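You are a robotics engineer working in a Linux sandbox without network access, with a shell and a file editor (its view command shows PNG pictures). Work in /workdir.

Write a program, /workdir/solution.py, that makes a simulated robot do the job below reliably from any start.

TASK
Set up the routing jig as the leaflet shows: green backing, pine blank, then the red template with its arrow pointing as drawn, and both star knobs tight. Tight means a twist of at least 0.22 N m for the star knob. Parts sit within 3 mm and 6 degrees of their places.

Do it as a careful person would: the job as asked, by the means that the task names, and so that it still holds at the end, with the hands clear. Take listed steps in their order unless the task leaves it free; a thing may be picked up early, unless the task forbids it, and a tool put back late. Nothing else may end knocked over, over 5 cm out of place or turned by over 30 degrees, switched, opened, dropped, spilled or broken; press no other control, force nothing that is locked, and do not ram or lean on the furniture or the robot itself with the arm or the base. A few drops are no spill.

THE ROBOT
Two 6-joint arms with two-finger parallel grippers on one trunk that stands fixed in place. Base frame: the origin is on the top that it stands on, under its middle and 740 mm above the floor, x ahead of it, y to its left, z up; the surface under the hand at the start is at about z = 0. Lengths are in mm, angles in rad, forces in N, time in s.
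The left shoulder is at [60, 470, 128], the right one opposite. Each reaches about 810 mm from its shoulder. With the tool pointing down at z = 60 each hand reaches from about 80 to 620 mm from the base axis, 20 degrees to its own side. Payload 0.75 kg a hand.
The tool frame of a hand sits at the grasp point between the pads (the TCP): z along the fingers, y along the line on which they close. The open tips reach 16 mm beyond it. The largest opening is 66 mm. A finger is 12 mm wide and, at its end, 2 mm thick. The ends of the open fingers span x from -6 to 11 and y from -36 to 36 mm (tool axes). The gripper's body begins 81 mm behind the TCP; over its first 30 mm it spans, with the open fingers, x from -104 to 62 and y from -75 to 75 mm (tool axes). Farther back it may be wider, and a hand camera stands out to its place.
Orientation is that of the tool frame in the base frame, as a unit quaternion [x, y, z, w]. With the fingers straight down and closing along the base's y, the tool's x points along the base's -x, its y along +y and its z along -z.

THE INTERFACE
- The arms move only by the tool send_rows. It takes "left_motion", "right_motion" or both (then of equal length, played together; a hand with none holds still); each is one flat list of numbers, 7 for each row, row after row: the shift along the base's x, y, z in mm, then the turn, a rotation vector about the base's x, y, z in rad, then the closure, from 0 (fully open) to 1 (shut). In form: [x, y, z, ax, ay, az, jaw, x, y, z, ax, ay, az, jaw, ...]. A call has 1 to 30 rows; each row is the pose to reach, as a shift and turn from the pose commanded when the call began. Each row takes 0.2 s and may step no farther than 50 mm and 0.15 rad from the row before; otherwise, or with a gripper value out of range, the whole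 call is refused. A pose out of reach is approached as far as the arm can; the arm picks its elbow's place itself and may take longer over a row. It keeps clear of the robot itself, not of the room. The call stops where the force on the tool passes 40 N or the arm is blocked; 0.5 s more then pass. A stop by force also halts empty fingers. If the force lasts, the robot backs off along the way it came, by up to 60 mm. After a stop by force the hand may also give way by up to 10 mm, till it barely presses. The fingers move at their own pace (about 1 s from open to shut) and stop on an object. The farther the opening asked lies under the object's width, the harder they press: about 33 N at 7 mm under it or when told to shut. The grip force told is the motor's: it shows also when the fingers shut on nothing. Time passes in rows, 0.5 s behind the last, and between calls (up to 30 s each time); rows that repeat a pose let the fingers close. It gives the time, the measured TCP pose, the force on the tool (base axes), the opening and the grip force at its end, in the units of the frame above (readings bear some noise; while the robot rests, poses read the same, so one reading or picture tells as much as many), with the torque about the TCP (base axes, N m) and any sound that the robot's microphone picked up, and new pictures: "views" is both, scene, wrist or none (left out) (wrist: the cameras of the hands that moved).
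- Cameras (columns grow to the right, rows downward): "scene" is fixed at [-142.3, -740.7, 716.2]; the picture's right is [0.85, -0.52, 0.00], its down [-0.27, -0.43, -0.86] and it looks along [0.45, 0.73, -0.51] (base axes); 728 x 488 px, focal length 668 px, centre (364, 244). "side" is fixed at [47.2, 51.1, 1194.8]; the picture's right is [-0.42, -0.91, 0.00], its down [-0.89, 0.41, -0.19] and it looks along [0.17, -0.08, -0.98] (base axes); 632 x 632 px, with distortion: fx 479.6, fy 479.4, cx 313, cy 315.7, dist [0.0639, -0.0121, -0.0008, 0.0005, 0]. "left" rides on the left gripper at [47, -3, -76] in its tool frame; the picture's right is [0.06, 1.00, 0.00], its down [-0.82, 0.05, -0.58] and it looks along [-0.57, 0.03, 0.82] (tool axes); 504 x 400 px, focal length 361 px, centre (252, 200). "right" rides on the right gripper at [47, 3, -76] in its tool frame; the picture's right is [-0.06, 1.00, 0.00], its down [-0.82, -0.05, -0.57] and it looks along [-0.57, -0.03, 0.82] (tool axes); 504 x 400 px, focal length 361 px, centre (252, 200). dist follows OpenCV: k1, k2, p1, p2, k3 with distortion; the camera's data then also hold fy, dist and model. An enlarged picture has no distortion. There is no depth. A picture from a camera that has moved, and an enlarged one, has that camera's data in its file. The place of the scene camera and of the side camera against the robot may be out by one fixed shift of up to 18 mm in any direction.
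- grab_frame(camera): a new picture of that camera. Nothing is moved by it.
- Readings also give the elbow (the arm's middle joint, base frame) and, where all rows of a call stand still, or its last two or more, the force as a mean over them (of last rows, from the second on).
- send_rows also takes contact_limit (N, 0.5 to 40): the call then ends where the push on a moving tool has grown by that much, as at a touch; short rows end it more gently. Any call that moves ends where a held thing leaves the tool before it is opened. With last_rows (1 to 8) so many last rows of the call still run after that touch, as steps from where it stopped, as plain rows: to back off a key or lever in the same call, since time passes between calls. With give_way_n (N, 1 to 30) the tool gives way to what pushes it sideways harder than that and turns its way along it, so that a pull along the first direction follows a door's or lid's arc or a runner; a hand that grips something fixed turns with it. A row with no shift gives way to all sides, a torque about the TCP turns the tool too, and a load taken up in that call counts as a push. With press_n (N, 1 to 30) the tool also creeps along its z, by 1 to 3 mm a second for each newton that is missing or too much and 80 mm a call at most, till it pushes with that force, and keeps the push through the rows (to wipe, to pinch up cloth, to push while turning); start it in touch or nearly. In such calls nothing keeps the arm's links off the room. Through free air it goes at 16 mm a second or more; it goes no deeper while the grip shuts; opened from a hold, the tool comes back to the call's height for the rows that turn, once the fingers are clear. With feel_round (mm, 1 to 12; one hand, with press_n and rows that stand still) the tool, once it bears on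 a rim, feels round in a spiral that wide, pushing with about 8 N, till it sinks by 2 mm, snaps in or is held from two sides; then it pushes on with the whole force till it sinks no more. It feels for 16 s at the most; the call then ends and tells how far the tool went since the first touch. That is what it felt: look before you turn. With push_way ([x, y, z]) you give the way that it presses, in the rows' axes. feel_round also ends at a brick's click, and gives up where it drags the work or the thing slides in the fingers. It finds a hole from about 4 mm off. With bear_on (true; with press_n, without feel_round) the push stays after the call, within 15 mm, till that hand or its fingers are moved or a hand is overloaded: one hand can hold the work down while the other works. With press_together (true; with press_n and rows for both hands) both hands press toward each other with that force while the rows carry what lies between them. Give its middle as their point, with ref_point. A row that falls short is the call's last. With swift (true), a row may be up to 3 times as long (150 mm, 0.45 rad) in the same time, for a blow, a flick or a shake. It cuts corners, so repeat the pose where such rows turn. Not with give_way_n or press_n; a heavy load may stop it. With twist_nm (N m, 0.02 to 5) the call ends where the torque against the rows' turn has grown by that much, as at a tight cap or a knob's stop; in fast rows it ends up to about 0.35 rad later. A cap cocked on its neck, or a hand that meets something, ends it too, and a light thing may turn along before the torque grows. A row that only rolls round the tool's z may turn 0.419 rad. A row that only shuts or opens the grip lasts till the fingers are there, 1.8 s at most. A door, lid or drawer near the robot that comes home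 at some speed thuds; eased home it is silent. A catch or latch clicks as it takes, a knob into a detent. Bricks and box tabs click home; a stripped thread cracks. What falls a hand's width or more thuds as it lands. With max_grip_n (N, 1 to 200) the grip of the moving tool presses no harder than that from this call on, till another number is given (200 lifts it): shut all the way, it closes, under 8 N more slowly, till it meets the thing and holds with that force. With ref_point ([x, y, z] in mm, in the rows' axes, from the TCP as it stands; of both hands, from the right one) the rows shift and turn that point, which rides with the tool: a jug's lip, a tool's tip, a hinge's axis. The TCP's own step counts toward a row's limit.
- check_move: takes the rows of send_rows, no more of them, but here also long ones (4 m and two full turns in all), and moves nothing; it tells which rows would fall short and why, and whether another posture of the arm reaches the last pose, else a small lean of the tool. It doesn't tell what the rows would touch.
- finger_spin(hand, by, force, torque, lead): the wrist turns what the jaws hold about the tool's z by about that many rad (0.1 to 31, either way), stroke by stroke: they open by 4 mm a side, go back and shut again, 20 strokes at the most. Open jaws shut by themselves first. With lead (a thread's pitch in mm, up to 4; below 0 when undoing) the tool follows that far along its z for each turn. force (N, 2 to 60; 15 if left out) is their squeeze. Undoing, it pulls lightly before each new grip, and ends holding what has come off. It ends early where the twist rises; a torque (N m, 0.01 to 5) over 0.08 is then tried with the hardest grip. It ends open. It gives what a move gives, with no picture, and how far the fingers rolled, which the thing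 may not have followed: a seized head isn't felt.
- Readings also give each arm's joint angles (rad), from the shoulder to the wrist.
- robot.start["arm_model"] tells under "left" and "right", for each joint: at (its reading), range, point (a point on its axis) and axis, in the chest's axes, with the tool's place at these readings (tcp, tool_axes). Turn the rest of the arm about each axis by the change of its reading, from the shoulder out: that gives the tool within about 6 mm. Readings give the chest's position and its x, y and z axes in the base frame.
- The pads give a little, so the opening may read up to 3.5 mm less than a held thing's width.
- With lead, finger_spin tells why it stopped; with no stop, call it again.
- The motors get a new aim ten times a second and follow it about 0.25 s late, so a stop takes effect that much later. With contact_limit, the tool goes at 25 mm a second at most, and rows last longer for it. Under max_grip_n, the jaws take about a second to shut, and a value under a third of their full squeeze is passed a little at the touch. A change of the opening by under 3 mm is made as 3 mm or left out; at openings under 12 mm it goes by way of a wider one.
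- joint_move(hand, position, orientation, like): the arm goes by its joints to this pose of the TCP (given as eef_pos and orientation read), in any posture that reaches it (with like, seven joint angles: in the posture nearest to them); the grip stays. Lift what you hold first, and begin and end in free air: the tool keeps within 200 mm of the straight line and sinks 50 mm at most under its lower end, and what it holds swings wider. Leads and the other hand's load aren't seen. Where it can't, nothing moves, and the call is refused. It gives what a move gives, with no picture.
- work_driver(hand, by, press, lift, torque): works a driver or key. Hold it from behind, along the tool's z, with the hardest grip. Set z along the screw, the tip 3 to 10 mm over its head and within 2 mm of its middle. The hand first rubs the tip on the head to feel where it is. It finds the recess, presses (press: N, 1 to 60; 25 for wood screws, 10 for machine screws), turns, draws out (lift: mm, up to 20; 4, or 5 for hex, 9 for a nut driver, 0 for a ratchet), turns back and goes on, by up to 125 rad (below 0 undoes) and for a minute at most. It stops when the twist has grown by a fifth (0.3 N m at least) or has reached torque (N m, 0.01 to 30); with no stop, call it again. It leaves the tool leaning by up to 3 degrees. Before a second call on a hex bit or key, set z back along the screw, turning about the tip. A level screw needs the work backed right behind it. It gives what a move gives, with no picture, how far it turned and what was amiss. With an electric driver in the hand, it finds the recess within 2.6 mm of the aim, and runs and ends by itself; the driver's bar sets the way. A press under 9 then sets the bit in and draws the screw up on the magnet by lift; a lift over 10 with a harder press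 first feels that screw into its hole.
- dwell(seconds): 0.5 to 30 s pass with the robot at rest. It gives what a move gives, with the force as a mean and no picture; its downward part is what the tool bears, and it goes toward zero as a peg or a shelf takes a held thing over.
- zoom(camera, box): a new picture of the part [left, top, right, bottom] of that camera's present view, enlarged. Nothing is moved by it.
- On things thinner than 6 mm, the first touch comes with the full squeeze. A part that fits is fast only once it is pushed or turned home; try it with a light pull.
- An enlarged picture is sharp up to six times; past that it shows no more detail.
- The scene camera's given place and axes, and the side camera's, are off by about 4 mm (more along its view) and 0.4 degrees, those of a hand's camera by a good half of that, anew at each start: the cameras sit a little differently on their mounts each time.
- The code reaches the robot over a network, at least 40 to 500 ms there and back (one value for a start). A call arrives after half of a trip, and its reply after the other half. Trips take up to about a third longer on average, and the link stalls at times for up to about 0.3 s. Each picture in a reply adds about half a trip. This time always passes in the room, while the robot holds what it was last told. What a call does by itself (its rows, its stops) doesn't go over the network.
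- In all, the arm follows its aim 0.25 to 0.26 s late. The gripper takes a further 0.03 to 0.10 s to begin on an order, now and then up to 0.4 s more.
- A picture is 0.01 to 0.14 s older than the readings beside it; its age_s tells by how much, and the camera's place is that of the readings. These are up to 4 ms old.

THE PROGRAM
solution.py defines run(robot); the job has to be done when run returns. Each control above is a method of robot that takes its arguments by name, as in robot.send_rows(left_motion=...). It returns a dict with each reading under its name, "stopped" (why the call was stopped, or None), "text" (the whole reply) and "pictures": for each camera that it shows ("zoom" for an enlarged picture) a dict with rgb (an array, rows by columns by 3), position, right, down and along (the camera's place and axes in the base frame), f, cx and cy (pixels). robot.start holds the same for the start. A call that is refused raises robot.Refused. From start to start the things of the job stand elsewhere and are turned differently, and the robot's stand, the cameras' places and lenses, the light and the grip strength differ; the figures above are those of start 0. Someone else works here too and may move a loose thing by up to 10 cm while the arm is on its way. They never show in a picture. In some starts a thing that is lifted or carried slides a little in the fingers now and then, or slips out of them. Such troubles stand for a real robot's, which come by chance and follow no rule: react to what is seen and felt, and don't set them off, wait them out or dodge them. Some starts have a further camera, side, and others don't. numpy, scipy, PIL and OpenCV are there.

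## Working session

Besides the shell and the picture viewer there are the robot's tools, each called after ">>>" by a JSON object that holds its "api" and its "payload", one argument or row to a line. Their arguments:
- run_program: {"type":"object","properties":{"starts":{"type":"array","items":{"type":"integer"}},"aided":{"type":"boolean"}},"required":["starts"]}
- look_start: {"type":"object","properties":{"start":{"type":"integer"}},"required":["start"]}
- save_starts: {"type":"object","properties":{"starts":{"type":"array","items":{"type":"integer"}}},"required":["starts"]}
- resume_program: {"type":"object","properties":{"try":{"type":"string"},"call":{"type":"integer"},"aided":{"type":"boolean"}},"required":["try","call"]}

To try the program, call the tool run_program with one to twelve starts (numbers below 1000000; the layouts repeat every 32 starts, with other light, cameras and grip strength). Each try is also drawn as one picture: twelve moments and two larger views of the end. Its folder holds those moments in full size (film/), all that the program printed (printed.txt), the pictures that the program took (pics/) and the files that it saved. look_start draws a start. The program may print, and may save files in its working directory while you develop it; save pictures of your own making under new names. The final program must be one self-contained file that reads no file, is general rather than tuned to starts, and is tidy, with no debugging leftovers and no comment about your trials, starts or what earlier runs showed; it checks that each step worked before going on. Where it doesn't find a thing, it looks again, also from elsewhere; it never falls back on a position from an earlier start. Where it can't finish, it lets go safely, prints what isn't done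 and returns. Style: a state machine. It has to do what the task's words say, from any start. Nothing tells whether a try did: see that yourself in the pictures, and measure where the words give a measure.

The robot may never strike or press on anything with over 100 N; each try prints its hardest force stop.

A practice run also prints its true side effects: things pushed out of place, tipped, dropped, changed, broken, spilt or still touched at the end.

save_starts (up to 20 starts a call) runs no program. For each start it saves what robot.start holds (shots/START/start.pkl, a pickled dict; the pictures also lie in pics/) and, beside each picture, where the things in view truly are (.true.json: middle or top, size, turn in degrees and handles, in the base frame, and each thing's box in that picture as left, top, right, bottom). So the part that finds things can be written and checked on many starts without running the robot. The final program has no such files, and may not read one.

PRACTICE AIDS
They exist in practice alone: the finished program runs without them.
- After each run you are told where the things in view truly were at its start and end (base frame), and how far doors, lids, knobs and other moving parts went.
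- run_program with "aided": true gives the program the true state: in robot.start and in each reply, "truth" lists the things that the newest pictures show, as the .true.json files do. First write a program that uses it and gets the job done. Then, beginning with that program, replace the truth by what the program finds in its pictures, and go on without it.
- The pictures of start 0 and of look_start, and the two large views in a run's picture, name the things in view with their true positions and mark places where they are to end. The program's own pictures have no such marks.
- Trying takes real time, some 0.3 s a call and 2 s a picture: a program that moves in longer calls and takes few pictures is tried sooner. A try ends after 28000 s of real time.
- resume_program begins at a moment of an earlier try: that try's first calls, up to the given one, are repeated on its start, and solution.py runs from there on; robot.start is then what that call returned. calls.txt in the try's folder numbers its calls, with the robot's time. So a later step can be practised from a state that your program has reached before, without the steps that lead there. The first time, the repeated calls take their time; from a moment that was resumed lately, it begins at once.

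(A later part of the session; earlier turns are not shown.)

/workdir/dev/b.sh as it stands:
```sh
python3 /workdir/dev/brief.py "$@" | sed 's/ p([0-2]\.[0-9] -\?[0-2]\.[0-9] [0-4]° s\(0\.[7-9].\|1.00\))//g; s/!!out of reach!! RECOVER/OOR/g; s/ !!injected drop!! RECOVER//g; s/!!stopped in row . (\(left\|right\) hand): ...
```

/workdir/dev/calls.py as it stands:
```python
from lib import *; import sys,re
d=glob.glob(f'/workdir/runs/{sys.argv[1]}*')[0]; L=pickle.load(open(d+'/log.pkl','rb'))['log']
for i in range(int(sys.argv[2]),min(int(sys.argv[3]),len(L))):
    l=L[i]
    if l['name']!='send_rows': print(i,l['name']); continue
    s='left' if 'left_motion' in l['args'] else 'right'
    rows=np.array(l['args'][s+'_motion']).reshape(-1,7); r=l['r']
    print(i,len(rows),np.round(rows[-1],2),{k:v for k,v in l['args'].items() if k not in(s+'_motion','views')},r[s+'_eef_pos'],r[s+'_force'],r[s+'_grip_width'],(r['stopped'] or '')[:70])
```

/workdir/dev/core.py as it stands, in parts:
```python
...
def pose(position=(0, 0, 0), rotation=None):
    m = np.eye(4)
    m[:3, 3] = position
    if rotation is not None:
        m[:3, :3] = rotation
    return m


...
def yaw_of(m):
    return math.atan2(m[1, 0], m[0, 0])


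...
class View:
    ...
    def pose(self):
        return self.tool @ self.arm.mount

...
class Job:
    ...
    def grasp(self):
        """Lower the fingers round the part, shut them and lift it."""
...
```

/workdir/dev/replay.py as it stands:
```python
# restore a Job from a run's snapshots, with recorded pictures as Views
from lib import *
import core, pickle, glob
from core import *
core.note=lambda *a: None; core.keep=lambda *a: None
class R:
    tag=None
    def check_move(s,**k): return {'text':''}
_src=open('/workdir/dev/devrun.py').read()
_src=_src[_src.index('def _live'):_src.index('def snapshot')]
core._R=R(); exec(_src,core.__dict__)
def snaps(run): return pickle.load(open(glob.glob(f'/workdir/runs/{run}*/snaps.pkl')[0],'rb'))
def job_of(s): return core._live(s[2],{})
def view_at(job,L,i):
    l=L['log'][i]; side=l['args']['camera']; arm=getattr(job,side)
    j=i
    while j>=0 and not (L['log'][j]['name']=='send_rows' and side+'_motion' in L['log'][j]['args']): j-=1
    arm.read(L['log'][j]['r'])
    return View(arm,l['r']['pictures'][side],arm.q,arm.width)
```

>>> {"api": "run_program", "payload": {
  "starts": [98,101,102,103,104,105,108,109,111,112,113,114]
}}

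```text
start 98: the program ran to its end; ended at 736 s after 389 calls; force stops 0; side effects: none; picture: runs/031_start98/film.png
truly, at the start (base frame, mm): aluminum fence middle [125.0, 116.0, 18.0], turned 43.0 degrees; fiberboard backing middle [485.0, 483.0, 6.0], turned -176.0 degrees; pine blank middle [304.0, -133.0, 10.0], turned 5.0 degrees; arrow template middle [381.0, 372.0, 16.0], turned -5.0 degrees; stop peg middle [230.0, -19.0, 20.0], turned 171.0 degrees; spacer collar middle [153.0, 380.0, 5.0], turned -130.0 degrees; stop peg middle [408.0, -83.0, 20.0], turned 63.0 degrees; spacer collar middle [190.0, -45.0, 5.0], turned 105.0 degrees; star knob middle [462.0, 200.0, 12.0], turned -8.0 degrees; star knob middle [123.0, -7.0, 12.0], turned 163.0 degrees; cracked pane middle [358.0, -233.0, 67.0], turned 0.0 degrees; peg holder middle [348.0, -10.0, 10.0], turned -90.0 degrees; pane stand middle [358.0, -230.0, 15.0], turned 0.0 degrees; template rest middle [381.0, 372.0, 6.0], turned -5.0 degrees; routing jig leaflet middle [595.0, 173.0, 133.0], turned -90.0 degrees; amber pane middle [328.0, -359.0, 78.0], turned -180.0 degrees
truly, at the end (base frame, mm): aluminum fence middle [377.0, 195.0, 25.0], turned 90.0 degrees; fiberboard backing middle [338.0, 196.0, 24.0], turned 90.0 degrees; pine blank middle [337.0, 196.0, 39.0], turned -90.0 degrees; arrow template middle [338.0, 194.0, 53.0], turned -90.0 degrees; stop peg middle [303.0, 240.0, 24.0], turned 165.0 degrees; spacer collar middle [338.0, 116.0, 62.0], turned -129.0 degrees; stop peg middle [303.0, 150.0, 24.0], turned 74.0 degrees; spacer collar middle [338.0, 274.0, 62.0], turned 112.0 degrees; star knob middle [338.0, 275.0, 79.0], turned -95.0 degrees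; star knob middle [338.0, 116.0, 79.0], turned -104.0 degrees; thumb nut middle [282.0, -359.0, 149.0], turned -90.0 degrees; lantern roof middle [328.0, -405.0, 165.0], turned -90.0 degrees; thumb nut middle [374.0, -451.0, 149.0], turned -90.0 degrees; amber pane middle [328.0, -359.0, 78.0], turned -180.0 degrees; lantern frame middle [328.0, -405.0, 76.0], turned -90.0 degrees; cracked pane middle [358.0, -233.0, 67.0], turned 0.0 degrees
The jig is set up.

start 101: the program ran to its end; ended at 804 s after 474 calls; force stops 0; side effects: none; picture: runs/031_start101/film.png
truly, at the start (base frame, mm): aluminum fence middle [163.0, 199.0, 18.0], turned 122.0 degrees; fiberboard backing middle [268.0, 523.0, 6.0], turned 12.0 degrees; pine blank middle [303.0, -114.0, 10.0], turned -7.0 degrees; arrow template middle [338.0, 374.0, 16.0], turned -10.0 degrees; stop peg middle [448.0, 256.0, 20.0], turned -95.0 degrees; spacer collar middle [87.0, 93.0, 5.0], turned 24.0 degrees; stop peg middle [197.0, -169.0, 20.0], turned -95.0 degrees; spacer collar middle [225.0, 268.0, 5.0], turned -177.0 degrees; star knob middle [179.0, 326.0, 12.0], turned 88.0 degrees; star knob middle [195.0, 68.0, 12.0], turned 41.0 degrees; thumb nut middle [374.0, -451.0, 149.0], turned -90.0 degrees; lantern roof middle [328.0, -405.0, 165.0], turned -90.0 degrees; thumb nut middle [282.0, -359.0, 149.0], turned -90.0 degrees; amber pane middle [282.0, -405.0, 78.0], turned -90.0 degrees; amber pane middle [328.0, -359.0, 78.0], turned -180.0 degrees; lantern frame middle [328.0, -405.0, 76.0], turned -90.0 degrees
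truly, at the end (base frame, mm): aluminum fence middle [377.0, 195.0, 25.0], turned 90.0 degrees; fiberboard backing middle [338.0, 194.0, 24.0], turned -90.0 degrees; pine blank middle [338.0, 193.0, 39.0], turned -90.0 degrees; arrow template middle [339.0, 195.0, 53.0], turned -90.0 degrees; stop peg middle [303.0, 240.0, 24.0], turned -48.0 degrees; spacer collar middle [338.0, 115.0, 62.0], turned -25.0 degrees; stop peg middle [303.0, 150.0, 24.0], turned -77.0 degrees; spacer collar middle [338.0, 274.0, 62.0], turned -160.0 degrees; star knob middle [338.0, 116.0, 79.0], turned -110.0 degrees; star knob middle [338.0, 275.0, 79.0], turned -171.0 degrees; thumb nut middle [282.0, -359.0, 149.0], turned -90.0 degrees; lantern roof middle [328.0, -405.0, 165.0], turned -90.0 degrees; thumb nut middle [374.0, -451.0, 149.0], turned -90.0 degrees; amber pane middle [282.0, -405.0, 78.0], turned -90.0 degrees; amber pane middle [328.0, -359.0, 78.0], turned -180.0 degrees; lantern frame middle [328.0, -405.0, 76.0], turned -90.0 degrees
Stopped: stopped in row 4 (left hand): the held thing left the tool; the commanded pose is now the measured one
The jig is set up.

start 102: the program ran to its end; ended at 751 s after 362 calls; force stops 0; side effects: none; picture: runs/031_start102/film.png
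truly, at the start (base frame, mm): aluminum fence middle [278.0, 23.0, 27.0], turned 2.0 degrees; fiberboard backing middle [385.0, 548.0, 6.0], turned 133.0 degrees; pine blank middle [213.0, -91.0, 10.0], turned -5.0 degrees; arrow template middle [348.0, 428.0, 16.0], turned 0.0 degrees; stop peg middle [191.0, 191.0, 20.0], turned -17.0 degrees; spacer collar middle [183.0, 176.0, 5.0], turned -109.0 degrees; stop peg middle [409.0, 395.0, 20.0], turned -160.0 degrees; spacer collar middle [109.0, 138.0, 5.0], turned 29.0 degrees; star knob middle [245.0, 359.0, 12.0], turned 66.0 degrees; star knob middle [124.0, 339.0, 12.0], turned -17.0 degrees; thumb nut middle [374.0, -401.0, 149.0], turned -90.0 degrees; lantern roof middle [328.0, -355.0, 165.0], turned -90.0 degrees; thumb nut middle [282.0, -309.0, 149.0], turned -90.0 degrees; amber pane middle [282.0, -355.0, 78.0], turned -90.0 degrees; amber pane middle [328.0, -309.0, 78.0], turned -180.0 degrees; lantern frame middle [328.0, -355.0, 76.0], turned -90.0 degrees
truly, at the end (base frame, mm): aluminum fence middle [377.0, 245.0, 25.0], turned -90.0 degrees; fiberboard backing middle [337.0, 246.0, 24.0], turned 90.0 degrees; pine blank middle [337.0, 245.0, 39.0], turned -90.0 degrees; arrow template middle [338.0, 245.0, 53.0], turned -90.0 degrees; stop peg middle [303.0, 290.0, 24.0], turned -46.0 degrees; spacer collar middle [338.0, 324.0, 62.0], turned -53.0 degrees; stop peg middle [303.0, 200.0, 24.0], turned 90.0 degrees; spacer collar middle [338.0, 165.0, 62.0], turned -23.0 degrees; star knob middle [338.0, 325.0, 79.0], turned 154.0 degrees; star knob middle [338.0, 166.0, 79.0], turned 140.0 degrees; lantern roof middle [328.0, -355.0, 165.0], turned -90.0 degrees; thumb nut middle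 [282.0, -309.0, 149.0], turned -90.0 degrees; thumb nut middle [374.0, -401.0, 149.0], turned -90.0 degrees; amber pane middle [282.0, -355.0, 78.0], turned -90.0 degrees; amber pane middle [328.0, -401.0, 78.0], turned 0.0 degrees; amber pane middle [328.0, -309.0, 78.0], turned -180.0 degrees
The jig is set up.

start 103: the program ran to its end; ended at 844 s after 437 calls; force stops 0; side effects: none; picture: runs/031_start103/film.png
truly, at the start (base frame, mm): aluminum fence middle [196.0, 154.0, 21.0], turned -19.0 degrees; fiberboard backing middle [302.0, 496.0, 6.0], turned 163.0 degrees; pine blank middle [364.0, -133.0, 10.0], turned 1.0 degrees; arrow template middle [309.0, 391.0, 16.0], turned -2.0 degrees; stop peg middle [148.0, -46.0, 20.0], turned 113.0 degrees; spacer collar middle [97.0, 1.0, 5.0], turned 172.0 degrees; stop peg middle [444.0, 267.0, 6.0], turned 89.0 degrees; spacer collar middle [118.0, 159.0, 5.0], turned 120.0 degrees; star knob middle [200.0, 2.0, 12.0], turned 164.0 degrees; star knob middle [439.0, 84.0, 12.0], turned -95.0 degrees; peg holder middle [348.0, -10.0, 10.0], turned -90.0 degrees; cracked pane middle [358.0, -233.0, 67.0], turned 0.0 degrees; pane stand middle [358.0, -230.0, 15.0], turned 0.0 degrees; thumb nut middle [282.0, -359.0, 149.0], turned -90.0 degrees; routing jig leaflet middle [592.0, 160.0, 133.0], turned -91.0 degrees; template rest middle [309.0, 391.0, 6.0], turned -2.0 degrees
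truly, at the end (base frame, mm): aluminum fence middle [377.0, 195.0, 25.0], turned -90.0 degrees; fiberboard backing middle [338.0, 195.0, 24.0], turned 90.0 degrees; pine blank middle [337.0, 194.0, 39.0], turned -90.0 degrees; arrow template middle [338.0, 195.0, 53.0], turned -90.0 degrees; stop peg middle [303.0, 240.0, 24.0], turned 32.0 degrees; spacer collar middle [337.0, 275.0, 62.0], turned 126.0 degrees; stop peg middle [303.0, 150.0, 24.0], turned -45.0 degrees; spacer collar middle [338.0, 116.0, 62.0], turned 112.0 degrees; star knob middle [338.0, 275.0, 79.0], turned -38.0 degrees; star knob middle [338.0, 116.0, 79.0], turned 142.0 degrees; thumb nut middle [282.0, -359.0, 149.0], turned -90.0 degrees; lantern roof middle [328.0, -405.0, 165.0], turned -90.0 degrees; thumb nut middle [374.0, -451.0, 149.0], turned -90.0 degrees; lantern frame middle [328.0, -405.0, 76.0], turned -90.0 degrees; cracked pane middle [358.0, -233.0, 67.0], turned 0.0 degrees; template rest middle [309.0, 391.0, 6.0], turned -2.0 degrees
The jig is set up.

start 104: the program ran to its end; ended at 781 s after 356 calls; force stops 0; side effects: none; picture: runs/031_start104/film.png
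truly, at the start (base frame, mm): aluminum fence middle [428.0, 36.0, 27.0], turned 4.0 degrees; fiberboard backing middle [351.0, 562.0, 6.0], turned -9.0 degrees; pine blank middle [462.0, -74.0, 10.0], turned -15.0 degrees; arrow template middle [263.0, 406.0, 16.0], turned 26.0 degrees; stop peg middle [527.0, 276.0, 20.0], turned 122.0 degrees; spacer collar middle [497.0, 237.0, 5.0], turned -6.0 degrees; stop peg middle [217.0, -63.0, 20.0], turned -90.0 degrees; spacer collar middle [299.0, -17.0, 5.0], turned -138.0 degrees; star knob middle [136.0, 220.0, 12.0], turned 95.0 degrees; star knob middle [498.0, 327.0, 12.0], turned 7.0 degrees; cracked pane middle [408.0, -183.0, 67.0], turned 0.0 degrees; pane stand middle [408.0, -180.0, 15.0], turned 0.0 degrees; thumb nut middle [332.0, -309.0, 149.0], turned -90.0 degrees; peg holder middle [426.0, 59.0, 10.0], turned -86.0 degrees; amber pane middle [378.0, -309.0, 78.0], turned -180.0 degrees; lantern roof middle [378.0, -355.0, 165.0], turned -90.0 degrees
truly, at the end (base frame, mm): aluminum fence middle [427.0, 245.0, 25.0], turned -90.0 degrees; fiberboard backing middle [387.0, 245.0, 24.0], turned -90.0 degrees; pine blank middle [388.0, 244.0, 39.0], turned 90.0 degrees; arrow template middle [388.0, 245.0, 53.0], turned -90.0 degrees; stop peg middle [353.0, 200.0, 24.0], turned -129.0 degrees; spacer collar middle [388.0, 165.0, 62.0], turned 14.0 degrees; stop peg middle [353.0, 290.0, 24.0], turned 0.0 degrees; spacer collar middle [387.0, 325.0, 62.0], turned -83.0 degrees; star knob middle [388.0, 325.0, 79.0], turned -135.0 degrees; star knob middle [388.0, 166.0, 79.0], turned 149.0 degrees; thumb nut middle [332.0, -309.0, 149.0], turned -90.0 degrees; lantern roof middle [378.0,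 -355.0, 165.0], turned -90.0 degrees; thumb nut middle [424.0, -401.0, 149.0], turned -90.0 degrees; amber pane middle [332.0, -355.0, 78.0], turned -90.0 degrees; amber pane middle [378.0, -309.0, 78.0], turned -180.0 degrees; lantern frame middle [378.0, -355.0, 76.0], turned -90.0 degrees
The jig is set up.

start 105: the program ran to its end; ended at 834 s after 384 calls; force stops 0; side effects: none; picture: runs/031_start105/film.png
truly, at the start (base frame, mm): aluminum fence middle [187.0, 279.0, 18.0], turned -113.0 degrees; fiberboard backing middle [409.0, 490.0, 6.0], turned 142.0 degrees; pine blank middle [265.0, -117.0, 10.0], turned 6.0 degrees; arrow template middle [398.0, 378.0, 16.0], turned 0.0 degrees; stop peg middle [556.0, -68.0, 20.0], turned -77.0 degrees; spacer collar middle [229.0, 152.0, 5.0], turned 63.0 degrees; stop peg middle [205.0, 102.0, 20.0], turned -170.0 degrees; spacer collar middle [252.0, 307.0, 5.0], turned -150.0 degrees; star knob middle [127.0, 44.0, 12.0], turned -110.0 degrees; star knob middle [296.0, 81.0, 12.0], turned 82.0 degrees; peg holder middle [398.0, -10.0, 10.0], turned -90.0 degrees; cracked pane middle [408.0, -233.0, 67.0], turned 0.0 degrees; template rest middle [398.0, 378.0, 6.0], turned 0.0 degrees; thumb nut middle [332.0, -359.0, 149.0], turned -90.0 degrees; pane stand middle [408.0, -230.0, 15.0], turned 0.0 degrees; amber pane middle [378.0, -359.0, 78.0], turned -180.0 degrees
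truly, at the end (base frame, mm): aluminum fence middle [427.0, 195.0, 25.0], turned -90.0 degrees; fiberboard backing middle [388.0, 196.0, 24.0], turned 90.0 degrees; pine blank middle [387.0, 194.0, 39.0], turned 90.0 degrees; arrow template middle [388.0, 195.0, 53.0], turned -90.0 degrees; stop peg middle [353.0, 150.0, 24.0], turned -167.0 degrees; spacer collar middle [388.0, 275.0, 62.0], turned 89.0 degrees; stop peg middle [353.0, 240.0, 24.0], turned -92.0 degrees; spacer collar middle [388.0, 116.0, 62.0], turned -157.0 degrees; star knob middle [388.0, 116.0, 79.0], turned -39.0 degrees; star knob middle [388.0, 275.0, 79.0], turned 148.0 degrees; thumb nut middle [332.0, -359.0, 149.0], turned -90.0 degrees; lantern roof middle [378.0, -405.0, 165.0], turned -90.0 degrees; thumb nut middle [424.0, -451.0, 149.0], turned -90.0 degrees; amber pane middle [332.0, -405.0, 78.0], turned -90.0 degrees; amber pane middle [378.0, -359.0, 78.0], turned -180.0 degrees; amber pane middle [378.0, -451.0, 78.0], turned 0.0 degrees
The jig is set up.

start 108: the program ran to its end; ended at 703 s after 384 calls; force stops 0; side effects: none; picture: runs/031_start108/film.png
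truly, at the start (base frame, mm): aluminum fence middle [93.0, 30.0, 18.0], turned -102.0 degrees; fiberboard backing middle [356.0, 506.0, 6.0], turned 178.0 degrees; pine blank middle [347.0, -104.0, 10.0], turned 2.0 degrees; arrow template middle [327.0, 407.0, 16.0], turned 5.0 degrees; stop peg middle [169.0, 185.0, 20.0], turned 87.0 degrees; spacer collar middle [198.0, 346.0, 5.0], turned 160.0 degrees; stop peg middle [353.0, 330.0, 20.0], turned -9.0 degrees; spacer collar middle [189.0, 149.0, 5.0], turned -28.0 degrees; star knob middle [447.0, 216.0, 12.0], turned -97.0 degrees; star knob middle [190.0, 291.0, 12.0], turned 152.0 degrees; thumb nut middle [374.0, -451.0, 149.0], turned -90.0 degrees; lantern roof middle [328.0, -405.0, 165.0], turned -90.0 degrees; amber pane middle [328.0, -451.0, 78.0], turned 0.0 degrees; thumb nut middle [282.0, -359.0, 149.0], turned -90.0 degrees; amber pane middle [328.0, -359.0, 78.0], turned -180.0 degrees; amber pane middle [282.0, -405.0, 78.0], turned -90.0 degrees
truly, at the end (base frame, mm): aluminum fence middle [377.0, 195.0, 25.0], turned -90.0 degrees; fiberboard backing middle [338.0, 196.0, 24.0], turned 90.0 degrees; pine blank middle [336.0, 196.0, 39.0], turned 90.0 degrees; arrow template middle [338.0, 195.0, 53.0], turned -90.0 degrees; stop peg middle [302.0, 240.0, 24.0], turned 75.0 degrees; spacer collar middle [338.0, 116.0, 62.0], turned 158.0 degrees; stop peg middle [302.0, 150.0, 24.0], turned -45.0 degrees; spacer collar middle [337.0, 274.0, 62.0], turned 17.0 degrees; star knob middle [338.0, 275.0, 79.0], turned 146.0 degrees; star knob middle [338.0, 115.0, 79.0], turned -103.0 degrees; thumb nut middle [282.0, -359.0, 149.0], turned -90.0 degrees; lantern roof middle [328.0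, -405.0, 165.0], turned -90.0 degrees; thumb nut middle [374.0, -451.0, 149.0], turned -90.0 degrees; amber pane middle [282.0, -405.0, 78.0], turned -90.0 degrees; amber pane middle [328.0, -359.0, 78.0], turned -180.0 degrees; amber pane middle [328.0, -451.0, 78.0], turned 0.0 degrees
The jig is set up.

start 109: the program ran to its end; ended at 843 s after 427 calls; force stops 0; side effects: none; picture: runs/031_start109/film.png
truly, at the start (base frame, mm): aluminum fence middle [473.0, -21.0, 18.0], turned -90.0 degrees; fiberboard backing middle [377.0, 502.0, 6.0], turned 1.0 degrees; pine blank middle [221.0, -112.0, 10.0], turned 0.0 degrees; arrow template middle [290.0, 404.0, 16.0], turned -1.0 degrees; stop peg middle [336.0, -92.0, 20.0], turned 77.0 degrees; spacer collar middle [419.0, 363.0, 5.0], turned 101.0 degrees; stop peg middle [443.0, 133.0, 20.0], turned -104.0 degrees; spacer collar middle [241.0, 158.0, 5.0], turned -148.0 degrees; star knob middle [189.0, 116.0, 12.0], turned -91.0 degrees; star knob middle [178.0, 204.0, 12.0], turned 73.0 degrees; cracked pane middle [358.0, -233.0, 67.0], turned 0.0 degrees; peg holder middle [348.0, -10.0, 10.0], turned -90.0 degrees; pane stand middle [358.0, -230.0, 15.0], turned 0.0 degrees; amber pane middle [328.0, -359.0, 78.0], turned -180.0 degrees; lantern roof middle [328.0, -405.0, 165.0], turned -90.0 degrees; routing jig leaflet middle [592.0, 195.0, 133.0], turned -90.0 degrees
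truly, at the end (base frame, mm): aluminum fence middle [377.0, 195.0, 25.0], turned 90.0 degrees; fiberboard backing middle [338.0, 196.0, 24.0], turned -90.0 degrees; pine blank middle [338.0, 195.0, 39.0], turned 90.0 degrees; arrow template middle [338.0, 196.0, 53.0], turned -90.0 degrees; stop peg middle [303.0, 150.0, 24.0], turned -97.0 degrees; spacer collar middle [338.0, 275.0, 62.0], turned 111.0 degrees; stop peg middle [303.0, 240.0, 24.0], turned -74.0 degrees; spacer collar middle [338.0, 116.0, 62.0], turned -175.0 degrees; star knob middle [338.0, 275.0, 79.0], turned 82.0 degrees; star knob middle [338.0, 116.0, 79.0], turned -165.0 degrees; thumb nut middle [282.0, -359.0, 149.0], turned -90.0 degrees; lantern roof middle [328.0, -405.0, 165.0], turned -90.0 degrees; thumb nut middle [374.0, -451.0, 149.0], turned -90.0 degrees; amber pane middle [282.0, -405.0, 78.0], turned -90.0 degrees; amber pane middle [328.0, -359.0, 78.0], turned -180.0 degrees; lantern frame middle [328.0, -405.0, 76.0], turned -90.0 degrees
Stopped: stopped in row 5 (left hand): the held thing left the tool; the commanded pose is now the measured one
Stopped: stopped in row 4 (right hand): the held thing left the tool; the commanded pose is now the measured one
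The jig is set up.

start 111: the program ran to its end; ended at 876 s after 387 calls; force stops 0; side effects: none; picture: runs/031_start111/film.png
truly, at the start (base frame, mm): aluminum fence middle [417.0, 15.0, 27.0], turned -1.0 degrees; fiberboard backing middle [396.0, 513.0, 6.0], turned -5.0 degrees; pine blank middle [342.0, -103.0, 10.0], turned -3.0 degrees; arrow template middle [284.0, 428.0, 16.0], turned 2.0 degrees; stop peg middle [257.0, 87.0, 20.0], turned 15.0 degrees; spacer collar middle [438.0, 600.0, 5.0], turned -108.0 degrees; stop peg middle [506.0, 272.0, 20.0], turned -129.0 degrees; spacer collar middle [448.0, 413.0, 5.0], turned -9.0 degrees; star knob middle [205.0, 131.0, 12.0], turned 65.0 degrees; star knob middle [204.0, 236.0, 12.0], turned 114.0 degrees; peg holder middle [418.0, 38.0, 10.0], turned -91.0 degrees; cracked pane middle [408.0, -183.0, 67.0], turned 0.0 degrees; pane stand middle [408.0, -180.0, 15.0], turned 0.0 degrees; thumb nut middle [332.0, -309.0, 149.0], turned -90.0 degrees; lantern roof middle [378.0, -355.0, 165.0], turned -90.0 degrees; template rest middle [284.0, 428.0, 6.0], turned 2.0 degrees
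truly, at the end (base frame, mm): aluminum fence middle [427.0, 245.0, 25.0], turned 90.0 degrees; fiberboard backing middle [387.0, 245.0, 24.0], turned -91.0 degrees; pine blank middle [388.0, 247.0, 39.0], turned 90.0 degrees; arrow template middle [388.0, 245.0, 53.0], turned -90.0 degrees; stop peg middle [353.0, 290.0, 24.0], turned 90.0 degrees; spacer collar middle [387.0, 165.0, 62.0], turned -68.0 degrees; stop peg middle [353.0, 200.0, 24.0], turned -117.0 degrees; spacer collar middle [388.0, 325.0, 62.0], turned -37.0 degrees; star knob middle [388.0, 325.0, 79.0], turned -150.0 degrees; star knob middle [388.0, 166.0, 79.0], turned -90.0 degrees; thumb nut middle [332.0, -309.0, 149.0], turned -90.0 degrees; lantern roof middle [378.0, -355.0, 165.0], turned -90.0 degrees; thumb nut middle [424.0, -401.0, 149.0], turned -90.0 degrees; amber pane middle [332.0, -355.0, 78.0], turned -90.0 degrees; lantern frame middle [378.0, -355.0, 76.0], turned -90.0 degrees; template rest middle [284.0, 428.0, 6.0], turned 2.0 degrees
Stopped: something blocks the hand
The jig is set up.

start 112: the program ran to its end; ended at 783 s after 372 calls; force stops 0; side effects: none; picture: runs/031_start112/film.png
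truly, at the start (base frame, mm): aluminum fence middle [421.0, 6.0, 27.0], turned -8.0 degrees; fiberboard backing middle [222.0, 523.0, 6.0], turned 68.0 degrees; pine blank middle [248.0, -104.0, 10.0], turned -11.0 degrees; arrow template middle [397.0, 419.0, 16.0], turned -5.0 degrees; stop peg middle [267.0, 143.0, 20.0], turned -76.0 degrees; spacer collar middle [429.0, 602.0, 5.0], turned -22.0 degrees; stop peg middle [365.0, -98.0, 20.0], turned -61.0 degrees; spacer collar middle [153.0, 95.0, 5.0], turned -163.0 degrees; star knob middle [256.0, 361.0, 12.0], turned -180.0 degrees; star knob middle [250.0, 296.0, 12.0], turned 10.0 degrees; cracked pane middle [408.0, -183.0, 67.0], turned 0.0 degrees; peg holder middle [424.0, 29.0, 10.0], turned -98.0 degrees; template rest middle [397.0, 419.0, 6.0], turned -5.0 degrees; pane stand middle [408.0, -180.0, 15.0], turned 0.0 degrees; routing jig leaflet middle [637.0, 193.0, 133.0], turned -89.0 degrees; amber pane middle [378.0, -309.0, 78.0], turned -180.0 degrees
truly, at the end (base frame, mm): aluminum fence middle [427.0, 245.0, 25.0], turned -90.0 degrees; fiberboard backing middle [388.0, 246.0, 24.0], turned 90.0 degrees; pine blank middle [387.0, 245.0, 39.0], turned 90.0 degrees; arrow template middle [389.0, 245.0, 53.0], turned -90.0 degrees; stop peg middle [353.0, 290.0, 24.0], turned 0.0 degrees; spacer collar middle [388.0, 166.0, 62.0], turned 22.0 degrees; stop peg middle [353.0, 200.0, 24.0], turned 116.0 degrees; spacer collar middle [388.0, 325.0, 62.0], turned -142.0 degrees; star knob middle [388.0, 165.0, 79.0], turned -34.0 degrees; star knob middle [388.0, 324.0, 79.0], turned 166.0 degrees; thumb nut middle [332.0, -309.0, 149.0], turned -90.0 degrees; lantern roof middle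 [378.0, -355.0, 165.0], turned -90.0 degrees; thumb nut middle [424.0, -401.0, 149.0], turned -90.0 degrees; amber pane middle [332.0, -355.0, 78.0], turned -90.0 degrees; amber pane middle [378.0, -309.0, 78.0], turned -180.0 degrees; lantern frame middle [378.0, -355.0, 76.0], turned -90.0 degrees
The jig is set up.

start 113: the program ran to its end; ended at 667 s after 378 calls; force stops 0; side effects: none; picture: runs/031_start113/film.png
truly, at the start (base frame, mm): aluminum fence middle [425.0, -24.0, 27.0], turned 5.0 degrees; fiberboard backing middle [436.0, 480.0, 6.0], turned 169.0 degrees; pine blank middle [175.0, -122.0, 10.0], turned -176.0 degrees; arrow template middle [392.0, 366.0, 16.0], turned 0.0 degrees; stop peg middle [515.0, 311.0, 20.0], turned 54.0 degrees; spacer collar middle [182.0, 7.0, 5.0], turned -44.0 degrees; stop peg middle [232.0, 12.0, 20.0], turned 158.0 degrees; spacer collar middle [204.0, 161.0, 5.0], turned 25.0 degrees; star knob middle [290.0, 261.0, 12.0], turned -116.0 degrees; star knob middle [265.0, 178.0, 12.0], turned -143.0 degrees; peg holder middle [423.0, -1.0, 10.0], turned -85.0 degrees; cracked pane middle [408.0, -233.0, 67.0], turned 0.0 degrees; template rest middle [392.0, 366.0, 6.0], turned 0.0 degrees; pane stand middle [408.0, -230.0, 15.0], turned 0.0 degrees; thumb nut middle [332.0, -359.0, 149.0], turned -90.0 degrees; amber pane middle [378.0, -359.0, 78.0], turned -180.0 degrees
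truly, at the end (base frame, mm): aluminum fence middle [427.0, 195.0, 25.0], turned 90.0 degrees; fiberboard backing middle [388.0, 194.0, 24.0], turned 90.0 degrees; pine blank middle [388.0, 194.0, 39.0], turned -90.0 degrees; arrow template middle [388.0, 194.0, 53.0], turned -90.0 degrees; stop peg middle [353.0, 150.0, 24.0], turned 154.0 degrees; spacer collar middle [388.0, 274.0, 62.0], turned -6.0 degrees; stop peg middle [353.0, 240.0, 24.0], turned 139.0 degrees; spacer collar middle [388.0, 116.0, 62.0], turned 39.0 degrees; star knob middle [388.0, 115.0, 79.0], turned -44.0 degrees; star knob middle [388.0, 275.0, 79.0], turned 23.0 degrees; thumb nut middle [332.0, -359.0, 149.0], turned -90.0 degrees; lantern roof middle [378.0, -405.0, 165.0], turned -90.0 degrees; thumb nut middle [424.0, -451.0, 149.0], turned -90.0 degrees; amber pane middle [332.0, -405.0, 78.0], turned -90.0 degrees; amber pane middle [378.0, -359.0, 78.0], turned -180.0 degrees; lantern frame middle [378.0, -405.0, 76.0], turned -90.0 degrees
Stopped: the fingers did not shut on the fence
The jig is set up.

start 114: the program ran to its end; ended at 1043 s after 481 calls; force stops 0; side effects: none; picture: runs/031_start114/film.png
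truly, at the start (base frame, mm): aluminum fence middle [152.0, 176.0, 18.0], turned 0.0 degrees; fiberboard backing middle [264.0, 493.0, 6.0], turned 47.0 degrees; pine blank middle [268.0, -105.0, 10.0], turned -2.0 degrees; arrow template middle [338.0, 365.0, 16.0], turned 3.0 degrees; stop peg middle [151.0, 115.0, 20.0], turned -6.0 degrees; spacer collar middle [420.0, 300.0, 5.0], turned 101.0 degrees; stop peg middle [103.0, 128.0, 20.0], turned 19.0 degrees; spacer collar middle [198.0, 42.0, 5.0], turned -24.0 degrees; star knob middle [228.0, 245.0, 12.0], turned -70.0 degrees; star knob middle [141.0, 304.0, 12.0], turned 158.0 degrees; thumb nut middle [374.0, -451.0, 149.0], turned -90.0 degrees; lantern roof middle [328.0, -405.0, 165.0], turned -90.0 degrees; amber pane middle [328.0, -451.0, 78.0], turned 0.0 degrees; thumb nut middle [282.0, -359.0, 149.0], turned -90.0 degrees; amber pane middle [328.0, -359.0, 78.0], turned -180.0 degrees; amber pane middle [282.0, -405.0, 78.0], turned -90.0 degrees
truly, at the end (base frame, mm): aluminum fence middle [376.0, 195.0, 25.0], turned -90.0 degrees; fiberboard backing middle [338.0, 195.0, 24.0], turned 90.0 degrees; pine blank middle [336.0, 193.0, 39.0], turned -90.0 degrees; arrow template middle [338.0, 195.0, 53.0], turned -90.0 degrees; stop peg middle [302.0, 150.0, 24.0], turned -135.0 degrees; spacer collar middle [338.0, 116.0, 62.0], turned -113.0 degrees; stop peg middle [303.0, 240.0, 24.0], turned -105.0 degrees; spacer collar middle [338.0, 274.0, 62.0], turned 22.0 degrees; star knob middle [338.0, 275.0, 79.0], turned 81.0 degrees; star knob middle [338.0, 116.0, 79.0], turned -41.0 degrees; thumb nut middle [282.0, -359.0, 149.0], turned -90.0 degrees; lantern roof middle [328.0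, -405.0, 165.0], turned -90.0 degrees; thumb nut middle [374.0, -451.0, 149.0], turned -90.0 degrees; amber pane middle [282.0, -405.0, 78.0], turned -90.0 degrees; amber pane middle [328.0, -359.0, 78.0], turned -180.0 degrees; amber pane middle [328.0, -451.0, 78.0], turned 0.0 degrees
Stopped: stopped in row 4 (left hand): the held thing left the tool; the commanded pose is now the measured one
Stopped: stopped in row 26 (left hand): the held thing left the tool; the commanded pose is now the measured one
The left peg is not in its place.
Stopped: stopped in row 4 (left hand): the held thing left the tool; the commanded pose is now the measured one
The jig is set up.
```

```bash
cd /workdir; sh dev/b.sh 031; grep -h "^placed blank\|^placed backing" runs/031_*/out.txt | cut -c1-70
```

```text
== 031_start101
  80 fence: held(-3 -0 4 -2° s0.98) SLIP SEARCH <fen 154.5 158.6 9.5 89> near(s0.87 3.0) set set held(-4 -0 4 0° s1.00) r-2
 324 backing: held(-1 1 1 0° s1.00) set r23
 456 template: held(0 0 5 -0° s0.97) r0
== 031_start102
  85 fence: held(-4 -0 -1 2° s0.98) r-1
 199 right peg: near(s0.78 3.1) r9 r-2
 474 right collar: held(1 0 1 -8° s0.71) r-0
== 031_start103
  81 fence: held(-4 -0 3 -0° s1.00) held(-3 0 -4 3° s1.00) r-1
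 205 right peg: set set held(-2 0 4 1° s0.74) r-2
 335 blank: set r6
 458 left collar: r1 p(0.7 4.1 3° s0.92)
 513 right collar: SEARCH <kno 205.5 0.5 12. 0> <col 89.6 207.7 5. 0> r0
== 031_start104
 175 left peg: held(-1 -0 -2 -6° s0.91) r-0
 330 blank: set held(-11 1 0 0° s0.91) r5
== 031_start105
 158 left peg: r-0 p(0.3 3.6 2° s0.85) p(1.1 1.0 2° s0.66)
== 031_start108
  80 fence: set held(-4 0 3 0° s0.87) held(-4 0 1 1° s1.00) held(-4 0 -1 2° s1.00) r-0
 154 left peg: held(1 0 -1 -7° s0.91) r4
 191 right peg: held(-1 0 2 -5° s0.87) r-3
 270 blank: set held(-5 0 -0 1° s0.89) r0
== 031_start109
  83 fence: held(-2 -0 4 -2° s0.91) set held(-7 -0 1 2° s0.96) r0
 172 left peg: SLIP SEARCH <peg 436.6 136.3 20. 10> held(-3 0 4 -3° s0.84) r-4
 248 right peg: near(s0.23 1.1) SEARCH <tem 283.1 403.7 17.2 0> <bac 368.8 503.7 6. 0> <bla 220.1 -111.5 9.5 0> <col 236.9 158.6 5. 0> <kno 185.4 115.4 12. 0> <peg 334.6 -90.8 20. 0> held(0 0 -4 0° s0.81) held(-2 0 4 0° s0.80) r-1 p(0.4 3.0 3° s0.78)
 368 backing: held(0 0 6 0° s0.95) r22
 403 blank: SLIP SEARCH <bla 221.4 -112.4 9.5 0> set r4
 727 right knob: near(s0.00 0.5) SEARCH <kno 208.2 271.3 12. 0> ok
== 031_start111
  95 fence: held(-7 0 1 2° s0.98) held(4 -0 1 -2° s1.00) r-0
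 309 blank: !!something blocks the hand!! RECOVER SEARCH <tem 283.5 430.6 16.4 0> <col 447.8 415.9 5. 0> <kno 205.1 239.2 12. 0> <bla 288.2 -65.3 9.5 0> r5
 512 left collar: held(-3 0 1 14° s0.89) r9
 558 right collar: held(-2 -0 4 1° s1.00) r-1
 615 left knob: pull feel ok
== 031_start112
 210 right peg: held(-1 0 1 -6° s0.88) r3
 448 left collar: held(-3 0 1 14° s0.96) r9
== 031_start113
  78 fence: !!the fingers did not shut on the fence!! RECOVER set r0
 273 blank: set held(-4 -0 -0 0° s0.89) r4
 553 right knob: near(s0.00 1.4) SEARCH <kno 282. 362.7 12. 0> ok
== 031_start114
  90 fence: SEARCH <tem 337.7 360.7 15.2 0> <bac 264.7 489.8 6. 0> <bla 268.8 -109.7 20.3 0> <peg 151.9 111.4 20. 0> <col 420.4 296. 5. 0> <kno 141.7 300.7 12. 0> <fen 152.2 171.3 16. 5> r-0
 221 left peg: SLIP SEARCH <peg 103.6 125.6 20. 0> !!stopped in row 26 (left hand): the held thing left the tool; t!! RECOVER p(0.3 -3.0 0° s0.02) p(1.1 -8.3 2° s0.22) SEARCH <peg 300.6 237.6 24.3 89> held(3 -0 -5 -5° s1.00) set held(-3 -0 5 6° s0.96) r-1
 373 right peg: held(2 0 -5 -2° s0.95) set held(5 -0 -6 -10° s0.98) r-2
 493 blank: near(s0.25 6.8) SEARCH <bla 267.2 -106.6 9.5 0> set SLIP SEARCH <bla 347. -15.4 27.1 0> held(1 0 4 0° s0.90) r0
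== 031_start98
  81 fence: held(-4 0 1 1° s0.95) r-0
 278 blank: near(s0.36 0.6) SEARCH <bla 225.9 -139.1 9.5 0> set r4
 416 left collar: held(0 -0 3 -13° s0.73) r-4
 464 right collar: r-1 p(0.6 3.2 1° s0.97)
placed backing [ 0.13  0.74 -0.59] 0.3 deg s0.94 n0.33
placed blank [ 0.01 -0.08  0.18] 0.7 deg s0.92 n0.62
placed backing [-0.21 -0.43 -0.62] 0.6 deg s0.94 n0.31
placed blank [-0.34  0.06 -0.84] 0.9 deg s0.90 n0.61
placed backing [-0.01  0.42 -0.94] 0.5 deg s0.94 n0.31
placed blank [0.92 0.84 0.51] 0.4 deg s0.87 n0.60
placed backing [-0.05 -0.04 -0.29] 0.3 deg s0.94 n0.31
placed blank [0.7  0.76 0.5 ] 0.1 deg s0.94 n0.62
placed backing [-0.24 -0.71 -0.79] 0.6 deg s0.94 n0.33
placed blank [-0.34 -1.01 -0.95] 0.5 deg s1.00 n0.64
placed backing [-0.2  -0.04 -1.33] 0.7 deg s0.94 n0.32
placed blank [-0.78 -2.01 -1.12] 0.6 deg s0.92 n0.62
placed backing [-0.06 -0.09 -0.14] 0.4 deg s0.94 n0.31
placed blank [ 0.08  0.82 -0.3 ] 0.6 deg s0.95 n0.61
placed backing [-0.02 -0.3   0.41] 0.2 deg s0.94 n0.31
placed blank [-0.53 -0.03 -0.54] 0.5 deg s0.95 n0.62
placed backing [-0.18  0.03 -1.78] 0.6 deg s0.94 n0.35
placed blank [-0.89 -0.41  0.42] 0.4 deg s0.97 n0.66
placed backing [ 0.08  0.37 -0.13] 0.2 deg s0.94 n0.33
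placed blank [0.24 1.28 0.01] 0.5 deg s0.88 n0.62
placed backing [-0.09 -0.   -0.86] 0.2 deg s0.94 n0.32
placed blank [0.91 0.1  0.94] 0.2 deg s0.89 n0.63
placed backing [-0.13 -0.17 -0.49] 0.4 deg s0.94 n0.32
placed blank [-0.76 -1.14 -1.23] 0.4 deg s0.93 n0.66
```

```bash
cd /workdir; grep -B12 -A3 "STOPPED" runs/031_start111/out.txt | grep -v "   call" | cut -c1-150; echo; grep -B14 -A12 "STOPPED" runs/031_start113/out.txt | grep -v "   call\|^held" | cut -c1-150; echo; head -30 runs/031_start114/out.txt | grep -v "   call" | cut -c1-150
```

```text
STATE CHECK backing t 307.1
placed backing [-0.02 -0.3   0.41] 0.2 deg s0.94 n0.31
STATE CHOOSE backing t 308.6
plan right 7.38 False [344. -99.  19.] [6.  0.  6.1] [250. -10.  19.]
STATE APPROACH blank t 308.6
near [-0.61 -0.67  0.04  0.    0.12 -0.3 ] s1.00 n0.64
STATE GRASP blank t 320.4
align 1 [-1.01 -0.9  -2.54] 1.39 [-1. -1.  0.]
STOPPED something blocks the hand
STATE RECOVER blank t 327.8
STATE SEARCH blank t 331.5

stock collar [(array([187.4,  10.2,   5. ]), 0), (array([207.7, 164.6,   5. ]), 0)] [(0.91, 64), (0.88, 60)]
stock knob [(array([268.7, 182.3,  12. ]), 0), (array([292.9, 265.5,  12. ]), 0)] [(0.89, 109), (0.82, 74)]
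calib [391.6 200.1] 14 [6.52 7.42 8.53 2.28 1.68 5.83] [ 4.07  7.18 10.98  4.25  3.15  4.87] [ 0.    0.   -0.   -0.04 -0.01 -0.02] [ 0.01  0.01 -0.01 
STATE CHOOSE None t 77.5
plan right 8.19 False [428. -19.  40.] [ 3.3  0.  -2. ] [290. -10.  35.]
STATE APPROACH fence t 77.5
near [ -0.44  -1.89   1.45 -10.9   -0.76   1.13] s0.98 n0.62
STATE GRASP fence t 96.0
align 2 [ 5.2  -1.68 21.88] 5.09 [1. 1. 1.]
align 4 [ 0.75 -0.51 26.51] 0.79 [3. 4. 0.]
shut 0.0 [ -2.78  -5.75 -33.87  -5.86   0.41   0.88]
STOPPED the fingers did not shut on the fence
STATE RECOVER fence t 108.3
STATE CHOOSE fence t 111.8
plan right 5.98 False [428. -21.  40.] [ 3.3  0.  -2. ] [290. -10.  35.]
STATE APPROACH fence t 111.8
near [ 2.36  1.72  2.08 -1.08  2.21 -0.48] s0.97 n0.68
STATE GRASP fence t 113.3
align 1 [ 0.96 -0.13  0.09] 0.97 [-3. -3.  0.]
align 2 [ 0.6   1.09 -0.11] 1.29 [1. 2. 0.]

STATE SURVEY None t 0.0
stock template [(array([338. , 361. ,  16.1]), 0)] [(0.95, 268)]
stock backing [(array([265.2, 489.8,   6. ]), 0)] [(0.94, 100)]
stock blank [(array([ 267. , -109.9,    9.5]), 0)] [(0.78, 84)]
stock fence [] []
stock peg [(array([103.7, 124.9,  20. ]), 0), (array([151.6, 111.8,  20. ]), 0)] [(0.93, 75), (0.76, 65)]
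stock collar [(array([420.5, 296.5,   5. ]), 0), (array([198.2,  38.7,   5. ]), 0)] [(0.69, 49), (0.8, 38)]
stock knob [(array([142.3, 300.9,  12. ]), 0), (array([228.3, 241.4,  12. ]), 0)] [(0.86, 101), (0.84, 82)]
calib [338.4 191.4] 14 [7.4  7.07 8.12 2.44 2.67 6.02] [5.3  8.73 7.99 2.63 1.52 5.35] [-0.02 -0.    0.    0.07 -0.01  0.01] [ 0.   -0.02  0.02  0.02 
STATE CHOOSE None t 89.9
STATE SEARCH fence t 89.9
stock template [(array([337.7, 360.7,  15.2]), 0)] [(0.93, 242)]
stock backing [(array([264.7, 489.8,   6. ]), 0)] [(0.93, 107)]
stock blank [(array([ 268.8, -109.7,   20.3]), 0)] [(0.84, 53)]
stock peg [(array([151.9, 111.4,  20. ]), 0), (array([105. , 123.3,  20. ]), 0)] [(0.76, 41), (0.97, 25)]
stock collar [(array([420.4, 296. ,   5. ]), 0), (array([198.2,  38.7,   5. ]), 0)] [(0.72, 52)]
stock knob [(array([141.7, 300.7,  12. ]), 0), (array([227.8, 241.1,  12. ]), 0)] [(0.76, 65), (0.67, 39)]
stock fence [(array([152.2, 171.3,  16. ]), 5)] [(0.74, 30)]
STATE CHOOSE fence t 171.5
plan left 0.21 True [152. 173.  33.] [ 3.3  0.  -2. ] [377. 191.  42.]
STATE APPROACH fence t 171.5
near [-0.48  0.22 -1.12  3.52 -2.52  0.07] s0.92 n0.64
STATE GRASP fence t 189.9
align 1 [ 0.03 -0.08 -0.25] 0.12 [0. 0. 0.]
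```

```bash
cd /workdir; grep -n "STATE GRASP\|STATE RECOVER" -A1 runs/031_start113/out.txt | head -6; python3 dev/calls.py 031_start113 44 60 | cut -c1-260; echo;  grep -n "STATE GRASP blank" -A1 runs/031_start111/out.txt | head -2; cd dev; python3 show.py 031_start113 | cut -c1-300
```

```text
17:STATE GRASP fence t 96.0
18-   call 45
--
23:STATE RECOVER fence t 108.3
24-   call 55
--
44 grab_frame
45 3 [ 1.76  0.93 -6.39 -0.06 -0.01 -0.    0.41] {} [433.0, -25.3, 90.6] [0.4, 1.6, 0.5] 39.0 
46 3 [ 0.    0.    0.    0.   -0.   -0.    0.41] {} [432.8, -25.4, 90.2] [0.8, 1.7, 0.8] 39.0 
47 3 [-0.18 -0.11 -0.41 -0.    0.    0.    0.41] {} [432.8, -25.4, 89.9] [1.2, 1.6, 1.1] 39.0 
48 3 [-0.02 -0.   -0.28 -0.    0.    0.    0.41] {} [432.6, -25.8, 88.1] [0.9, 1.4, 1.1] 39.0 
49 3 [ -0.95  -0.86 -12.66  -0.04   0.     0.     0.41] {} [431.7, -26.9, 76.2] [1.4, 1.3, 0.4] 39.0 
50 3 [ 0.09 -0.07  0.01 -0.   -0.    0.    0.41] {} [431.7, -26.9, 76.0] [0.9, 1.2, -0.3] 39.0 
51 3 [-0.04 -0.05 -0.21 -0.    0.    0.    0.41] {} [431.6, -26.9, 75.9] [1.4, 1.2, 0.3] 39.0 
52 3 [-0.08  0.02 -0.1  -0.    0.    0.    0.41] {} [431.5, -27.0, 75.7] [0.5, 1.2, -0.4] 39.0 
53 3 [-0.08 -0.07 -0.2  -0.    0.   -0.    0.41] {} [430.1, -28.5, 68.7] [2.8, 4.3, 0.2] 39.0 
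54 3 [ 0.04  0.05  0.12  0.   -0.    0.    1.  ] {} [430.1, -27.9, 76.7] [-2.7, -3.2, -1.1] 0.0 
55 3 [0.   0.   0.   0.   0.   0.   0.41] {} [429.8, -28.3, 79.6] [-3.4, -2.5, 0.5] 39.0 
56 3 [ 0.04  0.67 -1.01  0.    0.   -0.    0.41] {} [430.0, -28.0, 72.9] [-2.0, -2.3, -0.8] 39.0 
57 check_move
58 check_move
59 3 [-3.67 -5.07 17.71  0.11 -0.    0.03  0.  ] {} [424.4, -34.3, 79.8] [-1.2, -0.6, -1.3] 65.9 

140:STATE GRASP blank t 320.4
141-   call 142
[(23, 'low', []), (25, 'low', []), (27, 'low', []), (29, 'low', []), (44, 'near', ['fence']), (60, 'near', ['fence']), (68, 'lifted', ['fence']), (70, 'hover', ['fence']), (78, 'near', ['fence']), (85, 'lifted', ['fence']), (87, 'hover', ['fence']), (97, 'down', ['fence']), (101, 'placed', ['fence']
```

```bash
cd /workdir; python3 dev/calls.py 031_start111 139 150 | cut -c1-260; cd dev;  python3 show.py 031_start111 141 1.5 1; python3 - <<'E'
from replay import *
S=snaps('031_start111'); s=[s for s in S if s[0]==142][0]; j=job_of(s); p=j.plan
print(p.thing.pose, p.thing.pose@p.grasp.entry, p.grasp.opening, j.right.offset)
for t in j.bench.things: print(t.kind.name,t.middle,round(yaw_of(t.pose)*57.3))
E
```

```text
139 15 [-88.35 202.54 165.23   0.01   0.07   1.53   0.  ] {} [300.0, 441.4, 295.4] [0.3, -0.2, 0.4] 66.0 
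140 30 [  35.24  273.08 -226.89   -0.48    0.02    3.07    0.  ] {} [325.0, -102.0, 75.5] [0.9, 1.0, 1.1] 66.0 
141 grab_frame
142 5 [  6.88   0.47 -26.63  -0.01   0.    -0.     0.  ] {} [329.8, -104.0, 47.2] [-1.6, -1.3, 0.4] 66.0 
143 3 [ 1.07 -0.72 -0.26 -0.    0.    0.    0.  ] {} [330.5, -103.1, 46.5] [-0.9, -0.8, 0.2] 66.0 
144 4 [  7.7    1.43 -22.11   0.     0.     0.01   0.  ] {} [337.3, -97.8, 34.7] [-3.7, -4.0, 9.1] 65.5 
145 3 [ 0.76 -4.51 -9.74 -0.02  0.01 -0.01  0.  ] {} [338.2, -96.9, 34.5] [-6.2, -6.3, 18.1] 65.1 
146 3 [0. 0. 0. 0. 0. 0. 0.] {} [338.7, -96.5, 34.4] [-5.1, -4.0, 17.4] 65.3 
147 6 [-13.57  -1.47  47.48   0.    -0.    -0.     0.  ] {} [326.1, -109.2, 60.1] [-0.6, -0.6, -0.6] 66.0 
148 30 [-137.79  -48.07  185.34    0.16   -0.07    2.48    0.  ] {} [189.6, -152.5, 245.7] [0.4, 0.1, -1.4] 66.0 
149 2 [-0.81  0.24 -5.01 -0.01  0.01  0.01  0.  ] {} [189.5, -152.8, 246.1] [0.3, 0.5, -0.4] 66.0 
[[ -1.    -0.05  -0.   344.14]
 [  0.05  -1.     0.   -98.82]
 [ -0.     0.     1.    19.04]
 [  0.     0.     0.     1.  ]] [[  0.96  -0.05   0.26 338.1 ]
 [ -0.04  -1.    -0.01 -98.54]
 [  0.26   0.    -0.97  25.13]
 [  0.     0.     0.     1.  ]] 66.0 [-0.    0.01 -0.01  0.03  0.   -0.02]
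leaflet [629.32 275.35 133.47] 1
holder [418.59  41.39  10.  ] -1
template [283.73 430.7   16.02] 2
backing [388.11 248.04  24.  ] -90
blank [344.16 -98.82   9.54] 177
fence [426.91 248.11  24.5 ] -90
peg [353.38 202.98  24.  ] 0
peg [353.23 292.98  24.  ] 0
collar [448.18 416.     5.  ] 0
collar [438.16 601.96   5.  ] 0
knob [205.57 133.8   12.  ] 5
knob [204.8  238.46  12.  ] -6
template rest [283.73 430.7    6.02] 2
```

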